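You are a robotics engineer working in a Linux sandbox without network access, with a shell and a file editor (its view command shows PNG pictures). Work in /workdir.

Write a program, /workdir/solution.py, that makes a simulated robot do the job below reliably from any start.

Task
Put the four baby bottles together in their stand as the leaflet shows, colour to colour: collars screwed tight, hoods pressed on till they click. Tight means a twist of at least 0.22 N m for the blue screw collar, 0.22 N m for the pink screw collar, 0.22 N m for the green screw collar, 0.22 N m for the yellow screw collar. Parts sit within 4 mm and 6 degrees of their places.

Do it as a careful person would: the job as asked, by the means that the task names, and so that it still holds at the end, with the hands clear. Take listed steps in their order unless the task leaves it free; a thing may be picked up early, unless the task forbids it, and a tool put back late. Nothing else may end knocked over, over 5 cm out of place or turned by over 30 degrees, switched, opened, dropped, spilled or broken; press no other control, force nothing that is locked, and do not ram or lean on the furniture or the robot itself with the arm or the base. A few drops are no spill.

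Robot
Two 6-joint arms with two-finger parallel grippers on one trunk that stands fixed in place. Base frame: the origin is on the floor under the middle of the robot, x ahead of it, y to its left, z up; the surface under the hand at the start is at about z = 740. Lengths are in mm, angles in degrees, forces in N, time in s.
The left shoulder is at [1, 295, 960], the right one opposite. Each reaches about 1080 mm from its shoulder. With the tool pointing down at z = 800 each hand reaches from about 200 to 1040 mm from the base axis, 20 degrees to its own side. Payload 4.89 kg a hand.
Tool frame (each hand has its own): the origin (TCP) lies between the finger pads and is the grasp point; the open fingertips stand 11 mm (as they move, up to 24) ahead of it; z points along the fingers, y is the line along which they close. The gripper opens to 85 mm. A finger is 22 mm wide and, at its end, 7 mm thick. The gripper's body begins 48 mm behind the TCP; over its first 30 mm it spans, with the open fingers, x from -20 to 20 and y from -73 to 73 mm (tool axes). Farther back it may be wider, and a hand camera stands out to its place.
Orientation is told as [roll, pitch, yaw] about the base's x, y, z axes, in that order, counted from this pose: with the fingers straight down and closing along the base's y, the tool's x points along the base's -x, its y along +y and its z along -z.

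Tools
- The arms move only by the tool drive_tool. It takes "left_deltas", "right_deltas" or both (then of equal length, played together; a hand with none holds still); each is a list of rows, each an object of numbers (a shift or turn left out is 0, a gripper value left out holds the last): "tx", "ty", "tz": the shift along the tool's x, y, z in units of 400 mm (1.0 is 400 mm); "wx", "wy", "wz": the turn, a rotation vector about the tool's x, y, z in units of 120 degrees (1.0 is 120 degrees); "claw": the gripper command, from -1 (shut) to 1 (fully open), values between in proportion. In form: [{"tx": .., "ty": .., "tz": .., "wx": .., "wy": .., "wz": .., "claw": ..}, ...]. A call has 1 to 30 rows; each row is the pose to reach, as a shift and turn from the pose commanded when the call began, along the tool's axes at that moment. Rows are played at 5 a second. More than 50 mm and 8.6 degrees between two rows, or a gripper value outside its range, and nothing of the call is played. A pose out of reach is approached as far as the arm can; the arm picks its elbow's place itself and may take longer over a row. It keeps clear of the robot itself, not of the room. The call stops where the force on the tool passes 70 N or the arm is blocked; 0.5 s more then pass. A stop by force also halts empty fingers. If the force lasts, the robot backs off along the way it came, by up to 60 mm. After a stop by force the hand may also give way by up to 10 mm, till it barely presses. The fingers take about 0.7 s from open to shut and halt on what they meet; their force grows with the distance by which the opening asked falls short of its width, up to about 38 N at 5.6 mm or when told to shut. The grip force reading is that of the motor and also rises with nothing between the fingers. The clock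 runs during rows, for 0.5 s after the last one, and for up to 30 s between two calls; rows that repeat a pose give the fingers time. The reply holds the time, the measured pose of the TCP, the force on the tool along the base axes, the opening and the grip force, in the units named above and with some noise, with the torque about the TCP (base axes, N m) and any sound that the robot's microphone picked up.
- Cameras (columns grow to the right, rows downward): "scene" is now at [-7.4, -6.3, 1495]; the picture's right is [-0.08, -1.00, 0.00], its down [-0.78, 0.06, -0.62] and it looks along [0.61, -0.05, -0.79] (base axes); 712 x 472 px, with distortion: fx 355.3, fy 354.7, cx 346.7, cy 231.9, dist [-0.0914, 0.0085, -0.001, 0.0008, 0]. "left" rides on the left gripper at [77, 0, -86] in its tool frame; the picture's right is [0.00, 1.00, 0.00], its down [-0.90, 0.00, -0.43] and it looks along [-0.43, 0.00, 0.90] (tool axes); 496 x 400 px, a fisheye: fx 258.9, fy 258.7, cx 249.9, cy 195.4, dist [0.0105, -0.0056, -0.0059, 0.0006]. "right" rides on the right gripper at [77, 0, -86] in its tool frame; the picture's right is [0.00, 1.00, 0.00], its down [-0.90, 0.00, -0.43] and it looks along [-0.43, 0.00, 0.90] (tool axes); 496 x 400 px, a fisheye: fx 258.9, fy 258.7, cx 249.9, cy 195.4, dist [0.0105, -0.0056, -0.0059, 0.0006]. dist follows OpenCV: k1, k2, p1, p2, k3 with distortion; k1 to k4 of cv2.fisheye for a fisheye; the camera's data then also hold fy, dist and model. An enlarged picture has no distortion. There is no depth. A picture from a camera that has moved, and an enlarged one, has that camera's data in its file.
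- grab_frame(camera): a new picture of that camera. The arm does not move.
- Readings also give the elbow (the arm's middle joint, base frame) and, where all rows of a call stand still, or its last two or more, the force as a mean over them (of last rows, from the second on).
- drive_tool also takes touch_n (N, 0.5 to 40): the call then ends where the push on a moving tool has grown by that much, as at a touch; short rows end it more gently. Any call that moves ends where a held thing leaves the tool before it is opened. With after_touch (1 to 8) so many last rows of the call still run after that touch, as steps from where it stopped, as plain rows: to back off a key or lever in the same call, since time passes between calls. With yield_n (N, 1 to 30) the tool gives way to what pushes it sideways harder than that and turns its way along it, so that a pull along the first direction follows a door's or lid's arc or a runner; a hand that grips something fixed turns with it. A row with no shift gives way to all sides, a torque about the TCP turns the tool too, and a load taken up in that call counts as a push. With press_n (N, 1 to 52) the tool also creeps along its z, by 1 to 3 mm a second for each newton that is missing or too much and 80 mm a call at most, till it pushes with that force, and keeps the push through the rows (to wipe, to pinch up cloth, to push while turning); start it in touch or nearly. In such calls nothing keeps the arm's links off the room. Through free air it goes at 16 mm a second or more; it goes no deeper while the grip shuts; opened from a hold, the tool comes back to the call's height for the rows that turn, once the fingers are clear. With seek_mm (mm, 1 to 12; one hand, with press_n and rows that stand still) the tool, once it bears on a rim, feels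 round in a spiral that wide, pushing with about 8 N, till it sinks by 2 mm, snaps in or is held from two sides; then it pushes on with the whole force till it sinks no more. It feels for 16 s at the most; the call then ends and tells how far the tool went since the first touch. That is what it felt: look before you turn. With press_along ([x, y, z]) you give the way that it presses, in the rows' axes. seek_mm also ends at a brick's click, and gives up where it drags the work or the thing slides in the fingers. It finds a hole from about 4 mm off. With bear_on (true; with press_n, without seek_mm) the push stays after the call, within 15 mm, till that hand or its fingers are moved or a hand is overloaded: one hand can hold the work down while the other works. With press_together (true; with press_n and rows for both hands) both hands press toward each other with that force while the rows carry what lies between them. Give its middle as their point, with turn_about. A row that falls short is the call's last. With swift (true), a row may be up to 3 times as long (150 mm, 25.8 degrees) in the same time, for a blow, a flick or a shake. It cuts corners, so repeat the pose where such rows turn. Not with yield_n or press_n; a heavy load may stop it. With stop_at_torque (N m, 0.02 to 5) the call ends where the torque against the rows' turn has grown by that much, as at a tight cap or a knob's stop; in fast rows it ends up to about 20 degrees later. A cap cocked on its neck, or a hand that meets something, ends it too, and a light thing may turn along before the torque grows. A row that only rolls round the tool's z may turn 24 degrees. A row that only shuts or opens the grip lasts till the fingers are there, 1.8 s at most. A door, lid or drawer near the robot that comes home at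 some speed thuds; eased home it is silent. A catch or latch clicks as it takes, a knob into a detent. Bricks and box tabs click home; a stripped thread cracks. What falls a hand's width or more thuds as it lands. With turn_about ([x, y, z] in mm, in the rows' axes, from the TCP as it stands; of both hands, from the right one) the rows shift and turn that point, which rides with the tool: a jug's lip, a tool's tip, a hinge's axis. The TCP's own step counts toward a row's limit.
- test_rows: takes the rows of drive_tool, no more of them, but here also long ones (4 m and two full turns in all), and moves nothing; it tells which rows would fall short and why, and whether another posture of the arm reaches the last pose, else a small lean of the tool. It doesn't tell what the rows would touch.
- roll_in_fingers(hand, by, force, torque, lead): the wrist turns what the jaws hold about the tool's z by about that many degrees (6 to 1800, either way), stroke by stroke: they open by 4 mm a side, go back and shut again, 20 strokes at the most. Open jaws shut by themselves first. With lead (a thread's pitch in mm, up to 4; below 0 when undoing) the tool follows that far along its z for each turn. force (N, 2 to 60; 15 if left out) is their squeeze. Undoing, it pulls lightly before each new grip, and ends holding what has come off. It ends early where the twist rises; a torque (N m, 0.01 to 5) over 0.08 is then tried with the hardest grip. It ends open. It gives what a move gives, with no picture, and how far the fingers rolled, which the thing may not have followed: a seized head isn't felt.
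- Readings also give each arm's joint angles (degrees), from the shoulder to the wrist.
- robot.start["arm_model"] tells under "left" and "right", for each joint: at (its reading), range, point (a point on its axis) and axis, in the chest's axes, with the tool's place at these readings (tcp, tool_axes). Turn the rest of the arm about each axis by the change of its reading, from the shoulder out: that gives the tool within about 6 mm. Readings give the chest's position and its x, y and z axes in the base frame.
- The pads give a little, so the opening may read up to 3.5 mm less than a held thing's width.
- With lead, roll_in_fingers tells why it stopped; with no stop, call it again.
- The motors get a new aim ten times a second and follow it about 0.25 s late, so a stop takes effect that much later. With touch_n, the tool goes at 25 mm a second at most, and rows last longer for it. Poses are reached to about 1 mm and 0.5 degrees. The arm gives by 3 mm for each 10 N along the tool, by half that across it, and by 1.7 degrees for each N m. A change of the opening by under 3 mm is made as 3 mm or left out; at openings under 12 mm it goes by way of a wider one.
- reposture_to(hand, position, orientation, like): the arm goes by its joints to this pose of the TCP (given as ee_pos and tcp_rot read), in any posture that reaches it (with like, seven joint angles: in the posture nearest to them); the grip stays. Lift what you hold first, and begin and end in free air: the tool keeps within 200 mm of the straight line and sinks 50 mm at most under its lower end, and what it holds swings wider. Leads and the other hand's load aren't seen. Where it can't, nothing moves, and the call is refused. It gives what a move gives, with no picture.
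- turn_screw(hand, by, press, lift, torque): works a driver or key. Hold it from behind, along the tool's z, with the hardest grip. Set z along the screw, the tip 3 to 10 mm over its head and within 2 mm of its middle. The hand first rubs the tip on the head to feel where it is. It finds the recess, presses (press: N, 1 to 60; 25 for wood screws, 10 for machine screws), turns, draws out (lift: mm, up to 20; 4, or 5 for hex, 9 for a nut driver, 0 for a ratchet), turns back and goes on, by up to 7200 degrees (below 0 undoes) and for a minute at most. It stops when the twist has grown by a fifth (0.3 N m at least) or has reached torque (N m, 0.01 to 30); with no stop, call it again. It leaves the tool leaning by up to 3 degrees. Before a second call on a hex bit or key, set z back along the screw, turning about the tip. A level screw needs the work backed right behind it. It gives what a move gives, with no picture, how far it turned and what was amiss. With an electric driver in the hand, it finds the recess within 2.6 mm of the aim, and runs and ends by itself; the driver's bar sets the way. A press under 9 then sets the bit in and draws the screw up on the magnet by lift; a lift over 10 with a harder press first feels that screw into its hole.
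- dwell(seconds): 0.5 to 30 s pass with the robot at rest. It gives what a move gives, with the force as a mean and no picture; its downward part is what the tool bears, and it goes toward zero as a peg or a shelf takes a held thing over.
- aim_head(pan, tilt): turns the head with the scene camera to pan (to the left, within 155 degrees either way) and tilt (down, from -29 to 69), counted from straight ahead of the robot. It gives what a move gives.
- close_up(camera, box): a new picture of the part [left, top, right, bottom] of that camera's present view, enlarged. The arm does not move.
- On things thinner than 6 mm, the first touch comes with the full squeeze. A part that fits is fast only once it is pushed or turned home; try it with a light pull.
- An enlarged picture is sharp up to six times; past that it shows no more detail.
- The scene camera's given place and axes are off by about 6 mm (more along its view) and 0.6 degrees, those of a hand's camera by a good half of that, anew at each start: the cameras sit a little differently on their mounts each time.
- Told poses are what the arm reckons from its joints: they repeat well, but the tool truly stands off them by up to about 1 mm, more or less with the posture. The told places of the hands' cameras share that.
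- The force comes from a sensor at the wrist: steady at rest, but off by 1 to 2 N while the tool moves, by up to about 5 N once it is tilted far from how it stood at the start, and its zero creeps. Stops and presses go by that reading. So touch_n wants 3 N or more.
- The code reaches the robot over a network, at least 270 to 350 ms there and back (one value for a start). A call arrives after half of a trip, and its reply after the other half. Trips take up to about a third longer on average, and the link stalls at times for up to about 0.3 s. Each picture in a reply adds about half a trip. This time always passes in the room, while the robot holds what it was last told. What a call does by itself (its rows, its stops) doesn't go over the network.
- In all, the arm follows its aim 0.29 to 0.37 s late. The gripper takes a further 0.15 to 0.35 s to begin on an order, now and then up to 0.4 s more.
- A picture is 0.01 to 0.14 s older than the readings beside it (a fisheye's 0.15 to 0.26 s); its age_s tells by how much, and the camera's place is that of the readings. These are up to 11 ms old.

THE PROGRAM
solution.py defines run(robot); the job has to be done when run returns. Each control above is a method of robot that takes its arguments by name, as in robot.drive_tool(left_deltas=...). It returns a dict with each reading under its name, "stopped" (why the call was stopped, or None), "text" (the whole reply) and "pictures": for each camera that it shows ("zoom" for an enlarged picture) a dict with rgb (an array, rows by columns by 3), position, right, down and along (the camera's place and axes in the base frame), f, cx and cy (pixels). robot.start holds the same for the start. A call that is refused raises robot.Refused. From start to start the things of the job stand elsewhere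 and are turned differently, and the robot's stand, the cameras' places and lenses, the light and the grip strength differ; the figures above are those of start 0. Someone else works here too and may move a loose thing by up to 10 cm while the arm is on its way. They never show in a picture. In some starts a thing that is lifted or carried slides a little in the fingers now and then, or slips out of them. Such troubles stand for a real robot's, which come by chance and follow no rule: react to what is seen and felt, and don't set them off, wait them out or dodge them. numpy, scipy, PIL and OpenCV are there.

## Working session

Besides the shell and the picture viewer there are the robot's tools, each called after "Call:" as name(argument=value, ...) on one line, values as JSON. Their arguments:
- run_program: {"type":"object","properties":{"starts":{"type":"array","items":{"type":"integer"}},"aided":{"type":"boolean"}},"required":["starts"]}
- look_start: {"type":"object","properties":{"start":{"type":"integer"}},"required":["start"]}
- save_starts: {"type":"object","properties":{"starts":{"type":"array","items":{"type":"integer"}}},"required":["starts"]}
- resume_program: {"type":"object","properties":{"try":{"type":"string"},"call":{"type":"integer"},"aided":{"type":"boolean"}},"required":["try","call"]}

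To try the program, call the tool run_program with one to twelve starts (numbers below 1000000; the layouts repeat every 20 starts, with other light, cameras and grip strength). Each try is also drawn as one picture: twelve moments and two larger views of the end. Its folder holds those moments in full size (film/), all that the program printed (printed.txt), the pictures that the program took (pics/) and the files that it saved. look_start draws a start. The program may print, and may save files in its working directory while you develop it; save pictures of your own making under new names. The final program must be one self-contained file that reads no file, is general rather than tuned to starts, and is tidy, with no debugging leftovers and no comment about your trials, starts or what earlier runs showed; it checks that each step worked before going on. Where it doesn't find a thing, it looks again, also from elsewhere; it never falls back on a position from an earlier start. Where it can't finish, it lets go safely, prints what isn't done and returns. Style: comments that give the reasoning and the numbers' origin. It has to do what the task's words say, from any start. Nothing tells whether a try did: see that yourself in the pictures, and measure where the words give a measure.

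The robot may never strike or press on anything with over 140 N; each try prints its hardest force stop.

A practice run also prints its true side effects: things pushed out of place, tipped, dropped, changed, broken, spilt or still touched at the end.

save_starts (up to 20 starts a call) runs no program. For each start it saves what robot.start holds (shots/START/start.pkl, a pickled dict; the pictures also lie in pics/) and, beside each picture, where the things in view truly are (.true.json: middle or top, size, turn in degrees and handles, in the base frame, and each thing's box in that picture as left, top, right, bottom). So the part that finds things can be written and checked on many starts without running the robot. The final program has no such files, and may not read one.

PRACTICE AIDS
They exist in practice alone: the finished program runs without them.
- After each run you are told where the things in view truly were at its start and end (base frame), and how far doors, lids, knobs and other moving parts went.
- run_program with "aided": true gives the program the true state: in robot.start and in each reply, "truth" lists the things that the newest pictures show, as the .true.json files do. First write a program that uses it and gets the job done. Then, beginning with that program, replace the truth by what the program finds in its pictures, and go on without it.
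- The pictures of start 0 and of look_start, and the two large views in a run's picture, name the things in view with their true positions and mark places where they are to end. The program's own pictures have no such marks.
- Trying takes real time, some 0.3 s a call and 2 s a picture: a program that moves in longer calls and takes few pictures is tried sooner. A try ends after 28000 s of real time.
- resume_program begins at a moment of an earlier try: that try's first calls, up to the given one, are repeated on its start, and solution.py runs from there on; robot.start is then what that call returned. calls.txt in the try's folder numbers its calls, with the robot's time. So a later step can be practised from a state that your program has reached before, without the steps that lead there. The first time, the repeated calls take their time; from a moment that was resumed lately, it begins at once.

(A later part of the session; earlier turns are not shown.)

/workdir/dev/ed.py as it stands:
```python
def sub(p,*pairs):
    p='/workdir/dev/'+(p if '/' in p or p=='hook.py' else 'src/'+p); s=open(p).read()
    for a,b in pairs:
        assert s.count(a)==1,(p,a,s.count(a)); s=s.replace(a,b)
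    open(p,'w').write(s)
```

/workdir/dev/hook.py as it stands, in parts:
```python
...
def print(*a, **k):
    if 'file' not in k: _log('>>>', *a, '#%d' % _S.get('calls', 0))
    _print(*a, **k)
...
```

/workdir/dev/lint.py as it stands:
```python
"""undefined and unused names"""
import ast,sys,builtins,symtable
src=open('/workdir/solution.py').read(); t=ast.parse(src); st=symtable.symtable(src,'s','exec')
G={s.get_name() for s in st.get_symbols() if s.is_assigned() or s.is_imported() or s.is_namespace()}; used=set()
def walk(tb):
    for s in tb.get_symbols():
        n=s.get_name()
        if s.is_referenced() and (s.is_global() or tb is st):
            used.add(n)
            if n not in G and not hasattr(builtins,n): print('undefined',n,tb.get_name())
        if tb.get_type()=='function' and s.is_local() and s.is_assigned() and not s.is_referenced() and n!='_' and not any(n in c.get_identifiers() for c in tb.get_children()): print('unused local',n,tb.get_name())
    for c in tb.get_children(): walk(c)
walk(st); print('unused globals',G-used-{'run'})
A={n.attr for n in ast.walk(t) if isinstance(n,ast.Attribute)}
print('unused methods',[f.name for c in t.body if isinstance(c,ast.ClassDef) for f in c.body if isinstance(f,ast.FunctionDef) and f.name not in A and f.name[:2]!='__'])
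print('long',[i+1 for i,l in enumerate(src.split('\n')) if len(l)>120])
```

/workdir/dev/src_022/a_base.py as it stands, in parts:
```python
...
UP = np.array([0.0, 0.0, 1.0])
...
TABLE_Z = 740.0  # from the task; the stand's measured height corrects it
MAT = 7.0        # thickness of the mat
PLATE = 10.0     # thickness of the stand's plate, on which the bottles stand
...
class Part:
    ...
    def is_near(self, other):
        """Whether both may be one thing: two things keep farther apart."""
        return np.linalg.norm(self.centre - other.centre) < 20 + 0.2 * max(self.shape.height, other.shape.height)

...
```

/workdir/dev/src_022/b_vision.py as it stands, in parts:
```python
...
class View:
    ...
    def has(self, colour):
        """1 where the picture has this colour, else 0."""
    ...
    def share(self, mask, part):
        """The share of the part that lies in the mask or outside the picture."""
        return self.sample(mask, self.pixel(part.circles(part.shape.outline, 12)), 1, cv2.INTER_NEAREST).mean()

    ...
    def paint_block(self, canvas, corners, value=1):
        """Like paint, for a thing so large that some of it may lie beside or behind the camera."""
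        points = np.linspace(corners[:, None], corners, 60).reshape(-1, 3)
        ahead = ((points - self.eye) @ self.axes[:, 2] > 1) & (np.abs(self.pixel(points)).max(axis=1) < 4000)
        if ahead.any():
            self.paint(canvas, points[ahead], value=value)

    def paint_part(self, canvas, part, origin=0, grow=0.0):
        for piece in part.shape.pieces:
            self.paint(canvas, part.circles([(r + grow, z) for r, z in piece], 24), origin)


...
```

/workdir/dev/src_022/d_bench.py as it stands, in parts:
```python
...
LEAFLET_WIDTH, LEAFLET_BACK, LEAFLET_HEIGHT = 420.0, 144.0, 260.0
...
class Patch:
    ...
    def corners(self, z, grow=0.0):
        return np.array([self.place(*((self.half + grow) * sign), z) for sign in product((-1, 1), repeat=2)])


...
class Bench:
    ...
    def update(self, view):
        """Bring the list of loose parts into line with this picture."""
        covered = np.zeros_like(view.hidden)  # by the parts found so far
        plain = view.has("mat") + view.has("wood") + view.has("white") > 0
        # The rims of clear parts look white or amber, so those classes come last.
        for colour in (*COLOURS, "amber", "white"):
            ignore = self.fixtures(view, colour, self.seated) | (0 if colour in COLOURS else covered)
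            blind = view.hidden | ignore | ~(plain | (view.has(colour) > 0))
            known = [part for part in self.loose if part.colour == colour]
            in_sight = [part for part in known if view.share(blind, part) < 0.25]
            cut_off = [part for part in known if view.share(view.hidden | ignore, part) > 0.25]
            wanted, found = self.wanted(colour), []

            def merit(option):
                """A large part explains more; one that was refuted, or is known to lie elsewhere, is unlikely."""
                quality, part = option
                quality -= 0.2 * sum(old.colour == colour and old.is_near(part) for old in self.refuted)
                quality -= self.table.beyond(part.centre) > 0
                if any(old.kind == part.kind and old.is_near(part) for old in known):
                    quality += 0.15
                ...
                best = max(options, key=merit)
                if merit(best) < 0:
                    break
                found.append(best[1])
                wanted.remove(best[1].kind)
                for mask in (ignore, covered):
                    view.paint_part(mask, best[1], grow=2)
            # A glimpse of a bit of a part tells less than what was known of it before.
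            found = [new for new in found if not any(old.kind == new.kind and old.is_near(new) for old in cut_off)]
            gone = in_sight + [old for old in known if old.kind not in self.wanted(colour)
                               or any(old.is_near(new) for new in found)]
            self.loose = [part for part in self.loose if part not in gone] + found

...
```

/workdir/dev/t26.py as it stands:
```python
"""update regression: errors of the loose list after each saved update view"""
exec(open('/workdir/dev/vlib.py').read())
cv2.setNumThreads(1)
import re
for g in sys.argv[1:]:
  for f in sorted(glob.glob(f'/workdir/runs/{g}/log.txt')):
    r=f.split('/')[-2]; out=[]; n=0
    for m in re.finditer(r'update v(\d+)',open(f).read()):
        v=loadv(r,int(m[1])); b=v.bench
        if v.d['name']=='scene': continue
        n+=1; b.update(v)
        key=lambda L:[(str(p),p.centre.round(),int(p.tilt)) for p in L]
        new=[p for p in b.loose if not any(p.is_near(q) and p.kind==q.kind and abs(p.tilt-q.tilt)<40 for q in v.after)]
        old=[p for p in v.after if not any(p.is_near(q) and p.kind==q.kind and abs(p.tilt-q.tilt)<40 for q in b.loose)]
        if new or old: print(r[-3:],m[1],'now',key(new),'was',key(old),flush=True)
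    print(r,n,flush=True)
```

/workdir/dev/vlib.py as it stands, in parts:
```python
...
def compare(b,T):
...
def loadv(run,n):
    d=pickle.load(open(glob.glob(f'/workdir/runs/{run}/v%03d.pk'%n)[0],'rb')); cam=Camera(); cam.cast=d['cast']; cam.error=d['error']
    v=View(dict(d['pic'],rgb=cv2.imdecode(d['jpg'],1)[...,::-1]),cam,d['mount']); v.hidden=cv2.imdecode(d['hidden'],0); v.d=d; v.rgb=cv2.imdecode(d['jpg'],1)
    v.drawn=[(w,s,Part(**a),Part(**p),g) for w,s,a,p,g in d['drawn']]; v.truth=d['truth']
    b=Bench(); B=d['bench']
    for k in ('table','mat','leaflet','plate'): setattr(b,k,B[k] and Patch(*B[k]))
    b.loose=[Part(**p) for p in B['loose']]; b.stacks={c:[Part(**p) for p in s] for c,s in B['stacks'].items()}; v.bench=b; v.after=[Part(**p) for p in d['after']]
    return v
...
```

View /workdir/dev/v.png

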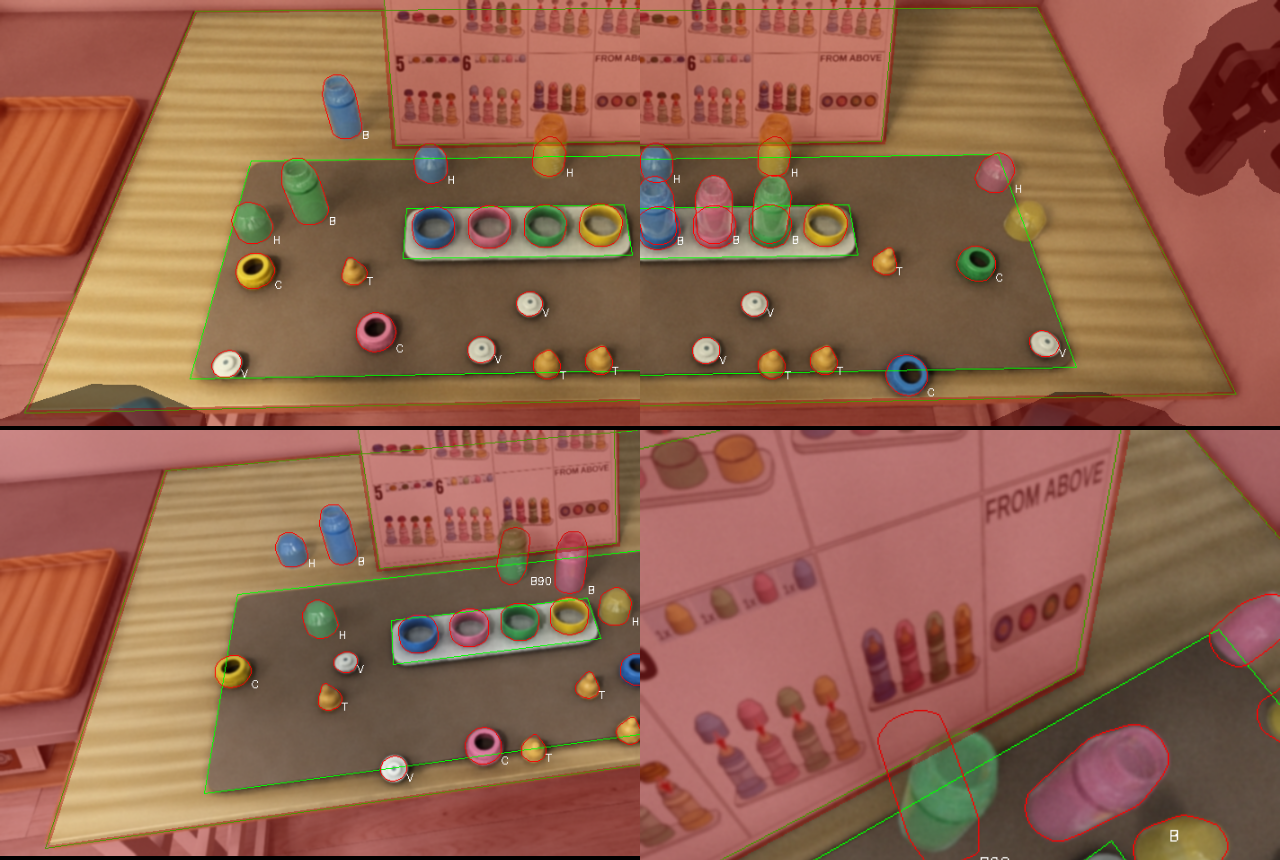

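```bash
cd /workdir; sed -n '/def update/,/def hide_blockers/p' dev/src_015/d_bench.py; grep -n "def candidates" -A32 dev/src_015/b_vision.py; grep -c "no bottle is in view" runs/01[5-9]*/printed.txt | grep -v ":0"
```

```text
    def update(self, view):
        """Bring the list of loose parts into line with this picture."""
        covered = np.zeros_like(view.hidden)  # by the parts found so far
        plain = view.has("mat") + view.has("wood") + view.has("white") > 0
        # The rims of clear parts look white or amber, so those classes come last.
        for colour in (*COLOURS, "amber", "white"):
            ignore = self.fixtures(view, colour) | (0 if colour in COLOURS else covered)
            blind = view.hidden | ignore | ~(plain | (view.has(colour) > 0))
            known = [part for part in self.loose if part.colour == colour]
            in_sight = [part for part in known if view.sample(
                blind, view.pixel(part.circles(part.shape.outline, 12)), 1, cv2.INTER_NEAREST).mean() < 0.25]
            wanted, found = self.wanted(colour), []

            def merit(option):
                """A large part explains more; one that is known to lie elsewhere is unlikely."""
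                quality, part = option
                if any(old.kind == part.kind and old.is_near(part) for old in known):
                    quality += 0.15
                elif sum(old.kind == part.kind and old not in in_sight for old in known) >= wanted.count(part.kind):
                    quality -= 0.2
                return (quality - 0.38) * (part.shape.height + 40)

            while options := candidates(view, colour, set(wanted), self.floor, ignore):
                best = max(options, key=merit)
                if merit(best) < 0:
                    break
                found.append(best[1])
                wanted.remove(best[1].kind)
                for mask in (ignore, covered):
                    view.paint_part(mask, best[1], grow=2)
            gone = in_sight + [old for old in known if any(old.is_near(new) for new in found)]
            self.loose = [part for part in self.loose if part not in gone] + found

    def hide_blockers(self, view, part):
168:def candidates(view, colour, kinds, floor, ignore):
169-    """Each (quality, part) that could explain a patch of this colour.
170-
171-    floor(point) is the height that a part rests on; pixels in `ignore` count for nothing.
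172-    """
173-    patch = (view.has(colour) > 0) & ((view.hidden | ignore) == 0)
174-    # Bare ground inside a silhouette refutes it; another colour may just stand in front.
175-    ground = (view.has("mat") + view.has("wood") > 0) & ((view.hidden | ignore) == 0)
176-    count, regions, boxes, middles = cv2.connectedComponentsWithStats(np.uint8(patch))
177-    found = []
178-    for index in range(1, count):
179-        spot = view.point(middles[index], TABLE_Z + 25)
180-        if boxes[index, 4] < 250 * view.scale(spot) ** 2:  # half of a vent seen on edge
181-            continue
182-        # A collar's bore has the collar's colour, but is far darker than its outside.
183-        own = patch & (view.value > 0.5 * np.median(view.value[regions == index]))
184-        # White that goes on into the leaflet or the stand is no vent.
185-        spill = view.has(colour) if colour == "white" else own
186-        evidence = [np.float32(image) for image in (own - 0.5 * ground, patch | ground, spill)]
187-
188-        def tried(kind, axis):
189-            guess = new_part(kind, colour).resting(spot, floor(spot), axis)
190-            guess = guess.resting(view.point(middles[index], guess.centre[2]), floor(spot), axis)
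191-            quality, part = match(view, evidence, guess, boxes[index, :4])
192-            # Parts stand upright unless they have fallen, so a tie goes to upright.
193-            return quality - (0 if axis is UP else 0.05 if kind == "bottle" else 0.15), part
194-
195-        upright = [tried(kind, UP) for kind in kinds]
196-        found += upright
197-        for quality, part in upright:
198-            if max(q for q, _ in upright) < 0.72 or (part.kind == "bottle" and quality > 0.3):
199-                found += [tried(part.kind, axis) for axis in resting_axes(part.kind)]
200-    return found
runs/017_start124/printed.txt:1
runs/018_start138/printed.txt:1
```

```bash
cd /workdir; sed -n '/def fixtures/,/def update/p' dev/src_015/d_bench.py; export OMP_NUM_THREADS=1; cat > dev/t29.py <<'EOF'
"""head surveys (first two pairs) from scratch against the truth"""
exec(open('/workdir/dev/vlib.py').read())
cv2.setNumThreads(1)
import re
for g in sys.argv[1:]:
  for f in sorted(glob.glob(f'/workdir/runs/{g}/log.txt')):
    r=f.split('/')[-2]; ns=[int(m[1]) for m in re.finditer(r'update v(\d+)',open(f).read())][2:4]
    V=[loadv(r,n) for n in ns]; b=V[0].bench
    for v in V: b.update(v)
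    T={(t['name'],tuple(t['centre'])):t for v in V for t in v.truth}
    print(r,compare(b,list(T.values())),flush=True)
EOF
timeout 550 python3 dev/t29.py '015_*' '016_*' '019_*' '021_*' '023_*' | cut -c1-200
```

```text
    def fixtures(self, view, colour):
        """Where the picture shows things, other than loose parts, that may have this colour."""
        mask = np.ones_like(view.hidden)
        view.paint(mask, self.table.corners(TABLE_Z, -4), value=0)
        board = self.leaflet.corners(TABLE_Z, 5)
        board[2:, 2] += LEAFLET_HEIGHT + 10
        view.paint(mask, board)
        if colour == "white":
            view.paint(mask, np.vstack([self.plate.corners(TABLE_Z + MAT + k * PLATE, 4) for k in (0, 1)]))
        for part in self.seated:
            view.paint_part(mask, part, grow=3)
        return mask

    def update(self, view):
015_start100 stand [-0.  1.]; 20{}
015_start101 stand [0. 0.]; 20{}
015_start102 stand [ 0. -0.]; 20{}
015_start103 stand [ 0. -0.]; 20{}
015_start105 stand [-0. -0.]; TILT vent 65/25; 19{}
015_start106 stand [-0.  0.]; 20{}
015_start108 stand [-0. -1.]; 20{}
015_start109 stand [-0.  0.]; 20{}
015_start110 stand [0. 1.]; MISS yellow bottle [668. -92. 797.]; 19{}
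015_start111 stand [0. 1.]; 20{}
015_start113 stand [-1.  0.]; 20{}
015_start115 stand [-0.  0.]; 20{}
016_start116 stand [-1.  0.]; 20{}
016_start117 stand [ 1. -1.]; TILT yellow bottle 90/0; 20{}
016_start118 stand [-0. -0.]; TILT green bottle 90/0; 20{}
016_start119 stand [0. 0.]; 20{}
019_start131 stand [0. 1.]; 20{}
019_start132 stand [-0.  0.]; 20{}
019_start133 stand [-0.  0.]; 20{}
019_start134 stand [ 0. -0.]; TILT green bottle 90/0; 20{}
021_start203 stand [-0. -1.]; 20{}
021_start204 stand [0. 1.]; 20{}
023_start210 stand [-1.  0.]; MISS yellow bottle [668. -92. 797.]; 19{}
023_start218 stand [-0. -0.]; TILT green bottle 90/0; 20{}
```

```bash
cd /workdir; export OMP_NUM_THREADS=1; cat > /tmp/e11.py <<'EOF'
exec(open('/workdir/dev/ed.py').read())
sub('d_bench.py',
("""        mask = np.ones_like(view.hidden)
        view.paint_block(mask, self.table.corners(TABLE_Z, -4), 0)
        foot = self.leaflet.corners(TABLE_Z, 5)
        view.paint_block(mask, np.vstack([foot, foot[2:] + (LEAFLET_HEIGHT + 10) * UP]))
        if colour == "white":
            view.paint_block(mask, np.vstack([self.plate.corners(TABLE_Z + MAT + k * PLATE, 4) for k in (0, 1)]))
        for part in parts:
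            view.paint_part(mask, part, grow=3)
        return mask
""","""        mask, board = np.ones_like(view.hidden), np.zeros_like(view.hidden)
        view.paint_block(mask, self.table.corners(TABLE_Z, -4), 0)
        for part in parts:
            view.paint_part(mask, part, grow=3)
        foot = self.leaflet.corners(TABLE_Z, 5)
        view.paint_block(board, np.vstack([foot, foot[2:] + (LEAFLET_HEIGHT + 10) * UP]))
        if colour == "white":
            view.paint_block(mask, np.vstack([self.plate.corners(TABLE_Z + MAT + k * PLATE, 4) for k in (0, 1)]))
        else:
            # A part in front of the leaflet goes on beyond its border, unlike the pictures on it.
            count, regions = cv2.connectedComponents(np.uint8(view.has(colour)) & (mask == 0))
            beyond = np.bincount(regions[board == 0], minlength=count) > 0.1 * np.bincount(regions.ravel())
            board[beyond[regions] & (regions > 0)] = 0
        return mask | board
"""),
("""            blind = view.hidden | ignore | ~(plain | (view.has(colour) > 0))
""","""            masked = view.hidden | ignore
            blind = masked | ~(plain | (view.has(colour) > 0))
"""),
("""            cut_off = [part for part in known if view.share(view.hidden | ignore, part) > 0.25]
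""",""),
("""            found = [new for new in found if not any(old.kind == new.kind and old.is_near(new) for old in cut_off)]
""","""            found = [new for new in found if view.share(masked, new) < 0.2 or not any(
                old.kind == new.kind and old.is_near(new) and old not in in_sight for old in known)]
"""))
EOF
python3 /tmp/e11.py; (timeout 550 python3 dev/t29.py '015_*' '016_*' '019_*' '021_*' '023_*' | cut -c1-200 | grep -v "; 20{}$\|xx" ; timeout 200 python3 dev/t29.py 016_start117 016_start118 019_start134 015_start110) > /tmp/a.txt & timeout 560 python3 dev/t26.py 015_start115 015_start110 015_start100 018_start127 023_start218 023_start210 016_start117 019_start134 > /tmp/b.txt; wait; cat /tmp/a.txt; cut -c1-260 /tmp/b.txt
```

```text
015_start105 stand [-0. -0.]; TILT vent 65/25; 19{}
016_start117 stand [ 1. -1.]; TILT yellow bottle 90/0; 20{}
016_start118 stand [-0. -0.]; 20{}
019_start134 stand [ 0. -0.]; 20{}
015_start110 stand [0. 1.]; 20{}
015_start115 21
110 20 now [('green collar', array([ 480., -358.,  758.]), 0)] was [('green collar', array([ 498., -357.,  770.]), 109)]
015_start110 21
100 33 now [('vent', array([404., 367., 756.]), 0), ('teat', array([401., 191., 765.]), 0)] was [('teat', array([405., 203., 757.]), 109), ('vent', array([411., 366., 762.]), 65)]
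100 67 now [('blue collar', array([526.,  75., 758.]), 0), ('teat', array([518., -88., 765.]), 0)] was [('blue collar', array([520.,  91., 771.]), 90), ('teat', array([504., -84., 757.]), 109)]
015_start100 23
127 15 now [('green collar', array([ 493., -430.,  758.]), 0)] was [('green collar', array([ 509., -438.,  770.]), 109)]
127 75 now [('green collar', array([ 491., -429.,  758.]), 0)] was [('green collar', array([ 494., -410.,  771.]), 90)]
018_start127 26
218 15 now [('green bottle', array([ 773., -139.,  797.]), 0)] was [('green bottle', array([ 785., -142.,  771.]), 90)]
023_start218 9
023_start210 10
117 15 now [('green bottle', array([574., 182., 797.]), 0)] was [('green bottle', array([560., 161., 771.]), 90)]
016_start117 23
019_start134 20
```

```bash
cd /workdir && cat dev/build.sh && ls -la dev/src && diff <(cat dev/src_022/*.py) <(cat dev/src/*.py)
```

```text
#!/bin/sh
cd /workdir; cat dev/src/[a-y]_*.py > solution.py
[ "$1" = dev ] && cat dev/hook.py >> solution.py
python3 -c "import ast;ast.parse(open('solution.py').read())"; wc -l solution.py
total 136
drwxr-xr-x 2 agent agent  4096 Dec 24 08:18 .
drwxr-xr-x 6 agent agent  4096 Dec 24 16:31 ..
-rw-r--r-- 1 agent agent  7091 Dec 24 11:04 a_base.py
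-rw-r--r-- 1 agent agent 20690 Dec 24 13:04 b_vision.py
-rw-r--r-- 1 agent agent  6936 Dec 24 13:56 c_arm.py
-rw-r--r-- 1 agent agent 16556 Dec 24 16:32 d_bench.py
-rw-r--r-- 1 agent agent 12935 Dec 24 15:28 e_rig.py
-rw-r--r-- 1 agent agent 14680 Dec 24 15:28 f_plan.py
-rw-r--r-- 1 agent agent 33927 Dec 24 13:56 g_job.py
895c895
<         mask = np.ones_like(view.hidden)
---
>         mask, board = np.ones_like(view.hidden), np.zeros_like(view.hidden)
896a897,898
>         for part in parts:
>             view.paint_part(mask, part, grow=3)
898c900
<         view.paint_block(mask, np.vstack([foot, foot[2:] + (LEAFLET_HEIGHT + 10) * UP]))
---
>         view.paint_block(board, np.vstack([foot, foot[2:] + (LEAFLET_HEIGHT + 10) * UP]))
901,903c903,908
<         for part in parts:
<             view.paint_part(mask, part, grow=3)
<         return mask
---
>         else:
>             # A part in front of the leaflet goes on beyond its border, unlike the pictures on it.
>             count, regions = cv2.connectedComponents(np.uint8(view.has(colour)) & (mask == 0))
>             beyond = np.bincount(regions[board == 0], minlength=count) > 0.1 * np.bincount(regions.ravel())
>             board[beyond[regions] & (regions > 0)] = 0
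>         return mask | board
912c917,918
<             blind = view.hidden | ignore | ~(plain | (view.has(colour) > 0))
---
>             masked = view.hidden | ignore
>             blind = masked | ~(plain | (view.has(colour) > 0))
915d920
<             cut_off = [part for part in known if view.share(view.hidden | ignore, part) > 0.25]
938c943,944
<             found = [new for new in found if not any(old.kind == new.kind and old.is_near(new) for old in cut_off)]
---
>             found = [new for new in found if view.share(masked, new) < 0.2 or not any(
>                 old.kind == new.kind and old.is_near(new) and old not in in_sight for old in known)]
```

```bash
cd /workdir && dev/build.sh && python3 dev/lint.py | tail -3 && cat solution.py | sed -n 1,520p
```

```text
2145 solution.py
unused globals set()
unused methods []
long []
"""Assemble four baby bottles in their stand: bottles, vents, teats, collars, hoods.

The head camera maps the table. Each hand's camera is calibrated on the stand and then
measures every part before the grasp, in the fingers and on its seat. All parts are
round, so a pose is a point and an axis. Lengths are in mm, angles in degrees.
"""
import re
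from collections import Counter
from dataclasses import dataclass, replace
from itertools import product

import cv2
import numpy as np
from scipy.optimize import least_squares
from scipy.spatial.distance import cdist
from scipy.spatial.transform import Rotation

UP = np.array([0.0, 0.0, 1.0])
AHEAD = np.array([1.0, 0.0, 0.0])
HANDS = ("left", "right")
COLOURS = ("blue", "pink", "green", "yellow")  # the rings' order along the stand (leaflet)
TABLE_Z = 740.0  # from the task; the stand's measured height corrects it
MAT = 7.0        # thickness of the mat
PLATE = 10.0     # thickness of the stand's plate, on which the bottles stand
PITCH = 78.0     # from ring to ring


def unit(v):
    return np.asarray(v, float) / (np.linalg.norm(v) + 1e-12)


def cross(a, b):
    return np.array([a[1] * b[2] - a[2] * b[1], a[2] * b[0] - a[0] * b[2], a[0] * b[1] - a[1] * b[0]])


def angle(a, b):
    return float(np.degrees(np.arccos(np.clip(unit(a) @ unit(b), -1, 1))))


def turn(vector):
    """Rotation matrix of a rotation vector given in degrees."""
    return cv2.Rodrigues(np.radians(np.asarray(vector, float)))[0]


def turn_of(matrix):
    return np.degrees(Rotation.from_matrix(matrix).as_rotvec())


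def swing(a, b):
    """The shortest rotation that takes direction a to direction b."""
    pivot = cross(a, b)
    return turn((unit(pivot) if np.linalg.norm(pivot) > 1e-9 else frame(a)[:, 0]) * angle(a, b))


def frame(z, x=None):
    """Axes (as columns) with the given z, and x as near to the given one as can be."""
    z = unit(z)
    if x is None:
        x = AHEAD if abs(z[0]) < 0.9 else UP
    x = unit(x - z * (x @ z))
    return np.column_stack([x, cross(z, x), z])


def leaning(tilt, heading):
    """The direction that leans from straight up by tilt, toward the compass heading."""
    t, h = np.radians([tilt, heading])
    return np.array([np.sin(t) * np.cos(h), np.sin(t) * np.sin(h), np.cos(t)])


SPOKES = np.array([unit(v) for v in product((-1, 0, 1), repeat=3) if any(v)])


def around(point, radius):
    """Points on a ball."""
    return point + radius * SPOKES


@dataclass
class Shape:
    """A turned part. Radii and heights were measured in enlarged side views of the parts."""
    pieces: list       # convex sections from the bottom up, each a list of (radius, height)
    marks: tuple = ()  # circles that show as edges: (radius, height, slope of the surface there)
    hole: tuple = ()   # (radius seen from above, radius seen from below) of a through hole
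    rests: tuple = ()  # tilts, other than upright, at which it can lie after a fall
    sunk: float = -1   # up to this height its edges do not show when it is in the stand
    plain: float = 1   # how well its edges show, against those of the other parts

    def __post_init__(self):
        self.outline = np.array([p for piece in self.pieces for p in piece], float)
        self.radius, self.height = self.outline.max(axis=0)
        # The cylinders (radius, from, to) that enclose the pieces.
        self.drums = np.array([(max(r for r, _ in piece), piece[0][1], piece[-1][1]) for piece in self.pieces])


SHAPES = {
    "ring": Shape([[(29, 0), (29, 22)]], marks=((29, 22, 0), (24.5, 19.3, 0)), hole=(25, 25), sunk=15),
    "bottle": Shape([[(20, 0), (24, 3.8), (24.2, 77.6), (20.8, 88)], [(17.2, 88.8), (17.4, 98.4), (16.9, 100)]],
                    marks=((14.1, 100, 0), (24.2, 71.3, 90), (24.1, 77.3, 85)), rests=(90,), sunk=30),
    "vent": Shape([[(12, 0), (13.4, 1.5), (13.4, 9)], [(16.9, 9), (16.9, 12.6)], [(9.4, 13), (9.2, 16), (7.7, 18)]],
                  marks=((3.15, 18, 0), (12, 0, 180)), rests=(65, 145, 180), sunk=8.9),
    "teat": Shape([[(16.8, 0), (16.9, 2), (16, 3)], [(13.3, 3), (12.2, 10.4), (11.1, 17.6), (4.3, 24)],
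                   [(4.3, 24), (5.6, 30.4), (4.7, 34), (2.5, 36)]], marks=((11.1, 17.6, 60),), rests=(110,)),
    "collar": Shape([[(23.5, 0), (24.1, 0.8), (24.1, 11.5), (23.5, 12)], [(21, 12), (21, 19.5), (19.5, 21)]],
                    marks=((13.5, 21, 0),), hole=(13.5, 18), rests=(90, 110, 180)),
    "hood": Shape([[(24.15, 0), (24, 28.6), (15, 44.5), (12, 46)]], marks=((13.4, 45.5, 20),),
                  rests=(90, 120, 180), plain=0.8),
}
# Height of each part's bottom over the stand's plate when it is just set on its seat.
SEAT = {"bottle": 0.0, "vent": 91.0, "teat": 104.0, "collar": 95.5, "hood": 103.0}


@dataclass(eq=False)
class Part:
    kind: str
    colour: str       # its class in the pictures: one of COLOURS, "white" or "amber"
    pos: np.ndarray   # the middle of its bottom
    axis: np.ndarray  # from its bottom to its top
    squash: tuple = (0.0, 0.0, 0.0)  # the direction in which fingers narrow it, times the share by which they do

    @property
    def shape(self):
        return SHAPES[self.kind]

    @property
    def centre(self):
        return self.at(self.shape.height / 2)

    @property
    def tilt(self):
        return angle(self.axis, UP)

    @property
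    def lowest(self):
        radius, height = self.shape.outline.T
        return self.pos[2] + np.min(height * self.axis[2] - radius * np.hypot(*self.axis[:2]))

    def at(self, height):
        return self.pos + height * self.axis

    def is_near(self, other):
        """Whether both may be one thing: two things keep farther apart."""
        return np.linalg.norm(self.centre - other.centre) < 20 + 0.2 * max(self.shape.height, other.shape.height)

    def moved(self, shift, rotation=np.eye(3)):
        return replace(self, pos=shift + rotation @ self.pos, axis=rotation @ self.axis)

    def turned(self, rotation):
        """The same part turned about its centre."""
        return self.moved(self.centre - rotation @ self.centre, rotation)

    def resting(self, xy, floor, axis):
        """The same part with this axis, its centre over xy and its lowest point on floor."""
        part = replace(self, pos=np.zeros(3), axis=axis)
        return part.moved(np.r_[xy[:2] - part.centre[:2], floor - part.lowest])

    def circles(self, outline, count=64):
        """Points on the circles (radius, height) about its axis, one circle after the other."""
        phase = np.linspace(0, 2 * np.pi, count, endpoint=False)
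        spokes = np.column_stack([np.cos(phase), np.sin(phase)]) @ frame(self.axis)[:, :2].T
        spokes -= np.outer(spokes @ unit(self.squash), self.squash)
        return np.concatenate([self.at(height) + radius * spokes for radius, height in outline])

    def __str__(self):
        return f"{self.colour} {self.kind}" if self.colour in COLOURS else self.kind


def new_part(kind, colour, pos=(0, 0, 0), axis=UP):
    colour = {"vent": "white", "teat": "amber"}.get(kind, colour)
    return Part(kind, colour, np.array(pos, float), axis)


# ---------------------------------------------------------------------------- pictures

# Each colour class is a line in the plane (ln R/G, ln B/G) of white-balanced pictures,
# read off their histogram; shade and translucence move a colour along its line.
PALETTE = {
    "mat": [(0.18, -0.12), (0.28, -0.22)],
    "wood": [(0.14, -0.26), (0.31, -0.49)],
    "white": [(-0.04, 0.04), (0.04, -0.06)],
    "amber": [(0.27, -0.67), (0.48, -1.20)],
    "yellow": [(0.08, -0.42), (0.17, -0.70), (0.20, -2.50)],
    "green": [(-0.18, -0.18), (-1.50, -0.85)],
    "blue": [(-0.22, 0.22), (-0.50, 0.45), (-1.30, 0.75)],
    "pink": [(0.28, 0.08), (1.20, 0.45)],
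}
CLASS = {name: index for index, name in enumerate([*PALETTE, "dark"])}
MAT_CHROMA = np.array([0.215, -0.155])  # the mat against the stand's white plate


def palette_table():
    """Nearest class for each chroma from -2.56 to 2.56 in steps of 0.01."""
    nearness = []
    for line in PALETTE.values():
        canvas = np.ones((512, 512), np.uint8)
        cv2.polylines(canvas, [np.int32(np.round(np.array(line) * 100 + 256))], False, 0)
        nearness.append(cv2.distanceTransform(canvas, cv2.DIST_L2, cv2.DIST_MASK_PRECISE))
    return np.argmin(nearness, axis=0).astype(np.uint8)


CLASS_OF_CHROMA = palette_table()


class Camera:
    """What has been learnt about one camera: its colour cast and its true place on its mount."""

    def __init__(self):
        self.cast = np.zeros(2)
        self.error = np.zeros(6)  # shift (mm) and turn (degrees) in the axes of its mount


class View:
    """An enlarged, hence undistorted, picture with its camera's corrected pose."""

    def __init__(self, picture, camera, mount=np.eye(3)):
        self.camera, self.mount = camera, mount
        self.raw = cv2.GaussianBlur(np.asarray(picture["rgb"], np.float32), (0, 0), 0.9) + 1
        self.size = np.array(self.raw.shape[1::-1])
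        self.f, self.middle = picture["f"], np.array([picture["cx"], picture["cy"]])
        axes = np.column_stack([picture[name] for name in ("right", "down", "along")])
        self.told = np.array(picture["position"], float), Rotation.from_matrix(axes).as_matrix()
        self.hidden = np.zeros(self.raw.shape[:2], np.uint8)  # where the robot is in the way
        self.locate()
        self.classify()

    def locate(self, error=None):
        error = self.camera.error if error is None else error
        self.eye = self.told[0] + self.mount @ error[:3]
        self.axes = turn(self.mount @ error[3:]) @ self.told[1]
        return self

    def classify(self):
        rgb = self.raw / np.float32(np.exp([self.camera.cast[0], 0, self.camera.cast[1]]))
        self.chroma = np.log(rgb[..., ::2] / rgb[..., 1:2])
        self.value = rgb.max(axis=2)
        cell = np.clip(self.chroma * 100 + 256.5, 0, 511).astype(int)
        self.label = CLASS_OF_CHROMA[cell[..., 1], cell[..., 0]]
        # Under 30 of 255 the chroma is noise; the fingers are greys darker than 70.
        self.label[self.value < np.where(self.label == CLASS["white"], 70, 30)] = CLASS["dark"]
        # Edges are sought mostly in colour, since shadows and grain are edges of brightness.
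        self.tones = rgb @ np.float32([[0.17, 1.5, 0], [0.17, -1.5, -1.5], [0.17, 0, 1.5]])
        self.memo = {}

    def has(self, colour):
        """1 where the picture has this colour, else 0."""
        if colour not in self.memo:
            mask = self.label == CLASS[colour]
            if colour == "amber":  # turns yellow where its red is overexposed
                mask |= (self.label == CLASS["yellow"]) & (self.raw[..., 0] > 243)
            self.memo[colour] = np.float32(mask)
        return self.memo[colour]

    def slopes(self, blur):
        """The steps in tone from left to right and from top to bottom, at this blur."""
        blur = round(blur * 2) / 2
        if blur not in self.memo:
            smooth = cv2.GaussianBlur(self.tones, (0, 0), blur)
            gain = 2.5 * np.hypot(blur, 1.5) / 8  # makes a sharp step read as its height
            self.memo[blur] = [cv2.Sobel(smooth, -1, k, 1 - k, scale=gain) for k in (1, 0)]
        return self.memo[blur]

    def pixel(self, points):
        local = (points - self.eye) @ self.axes
        return self.middle + self.f * local[..., :2] / np.maximum(local[..., 2:], 1.0)

    def point(self, pixels, z):
        """Where the rays through these pixels meet the level z."""
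        flat = (np.asarray(pixels, float) - self.middle) / self.f
        rays = flat @ self.axes[:, :2].T + self.axes[:, 2]
        return self.eye + rays * (z - self.eye[2]) / np.minimum(rays[..., 2:], -1e-3)

    def scale(self, point):
        """Pixels per mm at this point."""
        return self.f / max((point - self.eye) @ self.axes[:, 2], 1.0)

    def sample(self, image, pixels, outside=0, mode=cv2.INTER_LINEAR):
        grid = np.float32(pixels if pixels.ndim == 3 else pixels[None])
        found = cv2.remap(image, grid, None, mode, borderValue=outside)
        return found if pixels.ndim == 3 else found[0]

    def is_hidden(self, pixels):
        return self.sample(self.hidden, pixels, 1, cv2.INTER_NEAREST) > 0

    def share(self, mask, part):
        """The share of the part that lies in the mask or outside the picture."""
        return self.sample(mask, self.pixel(part.circles(part.shape.outline, 12)), 1, cv2.INTER_NEAREST).mean()

    def paint(self, canvas, points, origin=0, value=1):
        """Fill the picture of the convex hull of these points."""
        pixels = np.clip(self.pixel(points) - origin, -4000, 4000)
        cv2.fillConvexPoly(canvas, cv2.convexHull(np.int32(pixels * 16)), value, cv2.LINE_8, 4)

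    def paint_block(self, canvas, corners, value=1):
        """Like paint, for a thing so large that some of it may lie beside or behind the camera."""
        points = np.linspace(corners[:, None], corners, 60).reshape(-1, 3)
        ahead = ((points - self.eye) @ self.axes[:, 2] > 1) & (np.abs(self.pixel(points)).max(axis=1) < 4000)
        if ahead.any():
            self.paint(canvas, points[ahead], value=value)

    def paint_part(self, canvas, part, origin=0, grow=0.0):
        for piece in part.shape.pieces:
            self.paint(canvas, part.circles([(r + grow, z) for r, z in piece], 24), origin)


# ---------------------------------------------------------------------------- finding parts

def match(view, evidence, guess, area):
    """Slide the guessed part's silhouette over the box `area`. Returns (quality, part).

    Quality is the share of the silhouette in the part's colour, less the share that is
    plainly something else, less the share of a band around it that has the colour too.
    """
    scale = view.scale(guess.centre)
    band = max(2, round(4 * scale))
    outline = view.pixel(guess.circles(guess.shape.outline, 16))
    low = np.floor(outline.min(axis=0)).astype(int) - 2 * band
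    size = np.ceil(outline.max(axis=0)).astype(int) + 2 * band - low
    if size.max() > 1.5 * view.size.max():
        return -1.0, guess
    body = np.zeros(size[::-1], np.float32)
    view.paint_part(body, guess, low)
    near = cv2.dilate(body, np.ones((3, 3)))
    around = cv2.dilate(near, cv2.getStructuringElement(cv2.MORPH_ELLIPSE, (2 * band + 1,) * 2)) - near
    around /= around.sum()
    facing = unit(view.eye - guess.centre) @ guess.axis
    if guess.shape.hole and abs(facing) > 0.3:
        mouth = np.zeros_like(body)
        circle = (guess.shape.hole[0], guess.shape.height) if facing > 0 else (guess.shape.hole[1], 0)
        view.paint(mouth, guess.circles([circle], 24), low)
        body *= 1 - mouth
        around += 0.4 * mouth / max(mouth.sum(), 1)
    corner = np.array(area[:2]) - size // 2
    extent = tuple(int(v) for v in np.array(area[2:]) + size)
    crop = np.float32([[1, 0, -corner[0]], [0, 1, -corner[1]]])
    own, known, spill = (cv2.warpAffine(image, crop, extent, flags=cv2.INTER_NEAREST) for image in evidence)
    body /= max(body.sum(), 1)
    in_sight = np.maximum(cv2.matchTemplate(known, body, cv2.TM_CCORR), 0.4) ** 0.55
    quality = cv2.matchTemplate(own, body, cv2.TM_CCORR) / in_sight
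    _, best, _, where = cv2.minMaxLoc(quality - cv2.matchTemplate(spill, around, cv2.TM_CCORR))
    centre = view.point(view.pixel(guess.centre) + corner + where - low, guess.centre[2])
    return best, guess.moved(centre - guess.centre)


def axes_at(kind, tilts):
    """Axes with these tilts, toward all sides, as closely spaced as the kind's length calls for."""
    step = 15 if kind == "bottle" else 30
    return [leaning(tilt, heading) for tilt in tilts
            for heading in np.linspace(0, 360, max(round(360 * np.sin(np.radians(tilt)) / step), 1), endpoint=False)]


def patches(view, colour, ignore):
    """(Middle, box, evidence for match) of each patch of this colour; pixels in `ignore` count for nothing."""
    patch = (view.has(colour) > 0) & ((view.hidden | ignore) == 0)
    # Bare ground inside a silhouette refutes it; another colour may just stand in front.
    ground = (view.has("mat") + view.has("wood") > 0) & ((view.hidden | ignore) == 0)
    count, regions, boxes, middles = cv2.connectedComponentsWithStats(np.uint8(patch))
    for index in range(1, count):
        if boxes[index, 4] > 250 * view.scale(view.point(middles[index], TABLE_Z + 25)) ** 2:  # half a vent on edge
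            # A collar's bore has the collar's colour, but is far darker than its outside.
            own = patch & (view.value > 0.5 * np.median(view.value[regions == index]))
            # White that goes on into the leaflet or the stand is no vent.
            spill = view.has(colour) if colour == "white" else own
            yield middles[index], boxes[index, :4], [np.float32(m) for m in (own - 0.5 * ground, patch | ground, spill)]


def candidates(view, colour, kinds, floor, ignore, enough=0.72):
    """Each (quality, part) that could explain a patch of this colour, resting on floor(point).

    Where an upright part has the quality `enough`, fallen ones are not tried.
    """
    found = []
    for middle, box, evidence in patches(view, colour, ignore):
        spot = view.point(middle, TABLE_Z + 25)

        def tried(kind, axis):
            guess = new_part(kind, colour).resting(spot, floor(spot), axis)
            guess = guess.resting(view.point(middle, guess.centre[2]), floor(spot), axis)
            quality, part = match(view, evidence, guess, box)
            # Parts stand upright unless they have fallen, so a tie goes to upright.
            return quality - (0 if axis is UP else 0.05 if kind == "bottle" else 0.15), part

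        upright = [tried(kind, UP) for kind in kinds]
        found += upright
        for quality, part in upright:
            if best_of(upright)[0] < enough or (part.kind == "bottle" and quality > 0.3):
                found += [tried(part.kind, axis) for axis in axes_at(part.kind, part.shape.rests)]
    return found


def tumbled(view, part, ignore, may_be):
    """Each (quality, part) for this part lying anyhow, with its centre at any point where may_be(point)."""
    found = []
    for middle, box, evidence in patches(view, part.colour, ignore):
        centres = filter(may_be, (view.point(middle, TABLE_Z + up) for up in range(12, 180, 12)))
        for centre, axis in product(centres, axes_at(part.kind, range(0, 181, 18 if part.kind == "bottle" else 30))):
            guess = replace(part, pos=centre - axis * part.shape.height / 2, axis=axis)
            if guess.lowest > TABLE_Z - 6:
                found.append(match(view, evidence, guess, box))
    return found


def shortlist(options, count):
    """The best few of these (quality, part) that differ; a silhouette leaves open which way a part faces."""
    parts = []
    for quality, part in sorted(options, key=lambda item: -item[0]):
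        if len(parts) < count and quality > 0.2 and not any(
                part.is_near(other) and angle(part.axis, other.axis) < 20 for other in parts):
            parts.append(part)
    return parts


# ---------------------------------------------------------------------------- measuring parts

def edge_points(view, part):
    """Points on the part's contours: (points, outward normals in the picture, on its outline)."""
    spacing = max(2.5, 1.2 * view.scale(part.centre))
    eye_height = (view.eye - part.pos) @ part.axis
    pieces = part.shape.pieces
    loops = pieces + [[mark[:2]] for mark in part.shape.marks]
    hulls = []
    for loop in loops:
        points = part.circles(loop)
        pixels = view.pixel(points)
        order = cv2.convexHull(np.float32(pixels), returnPoints=False)[:, 0]
        sides = np.roll(pixels[order], -1, axis=0) - pixels[order]
        lengths = np.linalg.norm(sides, axis=1) + 1e-9
        hulls.append((points[order], pixels[order], sides[:, ::-1] * [1, -1] / lengths[:, None], lengths))
    result = []
    for index, (corners, _, normals, lengths) in enumerate(hulls):
        ends = np.cumsum(lengths)
        along = np.arange(0, ends[-1], min(spacing, ends[-1] / 30))
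        side = np.minimum(np.searchsorted(ends, along, side="right"), len(ends) - 1)
        share = 1 - (ends[side] - along) / lengths[side]
        points = corners[side] + share[:, None] * (np.roll(corners, -1, axis=0) - corners)[side]
        keep, outer = np.ones(len(points), bool), np.full(len(points), index < len(pieces))
        if index >= len(pieces):  # a mark shows only where its surface faces the camera
            radius, height, slope = part.shape.marks[index - len(pieces)]
            outward, _, upward = leaning(slope, 0)
            facing, sight = outward * (points - part.at(height)) / radius + upward * part.axis, view.eye - points
            keep = np.sum(facing * sight, axis=1) > 0.12 * np.linalg.norm(sight, axis=1)
        for piece, (_, pixels, walls, _) in zip(pieces, hulls):
            low, high = piece[0][1], piece[-1][1]
            if piece is not loops[index]:
                clear = (view.pixel(points) @ walls.T - np.sum(pixels * walls, axis=1)).max(axis=1) > 0
                outer &= clear
                if loops[index][-1][1] <= low < eye_height or loops[index][0][1] >= high > eye_height:
                    keep &= clear  # that piece is in front
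        result.append((points[keep], normals[side][keep], outer[keep]))
    return [np.concatenate(column) for column in zip(*result)]


def edge_strength(view, colour, pixels, normals, outer, blur):
    """How plainly (0 to 1) the picture has an edge at each pixel, square to its normal."""
    du, dv = (view.sample(slope, pixels) for slope in view.slopes(blur))
    across = np.linalg.norm(du * normals[:, :1] + dv * normals[:, 1:], axis=-1)
    along = np.linalg.norm(du * normals[:, 1:] - dv * normals[:, :1], axis=-1)
    strength = np.maximum(across - along, 0)
    # A true outline has the part's own colour within it, and not beyond. Half strength is at
    # a step of 5 in 255, about what the bare rim of a clear hood makes.
    beyond, within = (view.sample(view.has(colour), pixels + k * blur * normals) for k in (3, -7))
    return strength / (strength + 5) * (1 - 0.6 * beyond * outer) * (1 - 0.5 * (1 - within) * outer), across


def visible_edges(view, part, above):
    points, normals, outer = edge_points(view, part)
    pixels = view.pixel(points)
    seen = ~view.is_hidden(pixels) & ((points - part.pos) @ part.axis > above)
    return points[seen], pixels[seen], normals[seen], outer[seen], seen.mean()


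def align(view, part, search, above):
    """Slide the part across the view, by up to `search` mm, onto the most edges."""
    points, pixels, normals, outer, _ = visible_edges(view, part, above)
    if len(points) < 20:
        return 0.0, part
    scale = view.scale(part.centre)
    step = max(0.6 * scale, 1.0)
    steps = np.arange(-int(search * scale / step), int(search * scale / step) + 1) * step
    shifts = np.stack(np.meshgrid(steps, steps), axis=-1).reshape(-1, 1, 2)
    score = edge_strength(view, part.colour, pixels[::2] + shifts, normals[::2], outer[::2], step)[0].mean(axis=1)
    return score.max(), part.moved(view.axes[:, :2] @ shifts[score.argmax(), 0] / scale)


def fit(part, views, prior, loose, tilt, above):
    """Pull the part's edges onto the nearest ones in the views. Returns (support, part).

    Support is the mean strength of the edges found in place.
    """
    stiffness = np.diag(1 / np.square([*loose, *[np.radians(tilt)] * 3]))
    for reach in (1.6, 1.6, 1.2, 1.0, 0.8, 0.6, 0.6):
        normal = stiffness.copy()
        pull = stiffness @ np.r_[prior.centre - part.centre, cross(part.axis, prior.axis)]
        agree = []
        for view in views:
            points, pixels, normals, outer, share = visible_edges(view, part, above)
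            if len(points) < 20:
                continue
            scale = view.scale(part.centre)
            span, blur = max(reach * scale, 2.0), max(0.22 * scale, 0.8)
            steps = np.linspace(-1.2, 1.2, 25) * span
            strength, across = edge_strength(view, part.colour, pixels + steps[:, None, None] * normals,
                                             normals, outer, blur)
            crest = (across >= np.roll(across, 1, axis=0)) & (across >= np.roll(across, -1, axis=0))
            score = (strength * crest * np.exp(-(steps[:, None] / span) ** 2))[1:-1]
            best, index = score.argmax(axis=0) + 1, np.arange(len(points))
            before, peak, after = (across[best + k, index] for k in (-1, 0, 1))
            between = np.clip(0.5 * (before - after) / np.minimum(before + after - 2 * peak, -1e-6), -0.5, 0.5)
            offset, trust = steps[best] + 0.1 * span * between, (strength * crest)[best, index]
            # Pixels along the normal per mm of each point's motion, then per change of pose.
            local = np.column_stack([view.f * normals, -np.sum(normals * (pixels - view.middle), axis=1)])
            slope = local @ view.axes.T / ((points - view.eye) @ view.axes[:, 2:])
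            slope = np.hstack([slope, np.cross(points - part.centre, slope)])
            # Neighbouring points share their errors, so they count as 25 good to 0.12 mm.
            weight = trust ** 2 / (1 + (offset / (0.4 * span)) ** 2) * 25 * share / len(points)
            weight /= max(0.12 * scale, 0.3) ** 2
            normal += slope.T @ (slope * weight[:, None])
            pull += slope.T @ (offset * weight)
            agree.append(np.mean(trust * np.exp(-(offset / max(0.5 * scale, 1.2)) ** 2)))
        if not agree:
            return 0.0, part
        change = np.linalg.solve(normal, pull)
```

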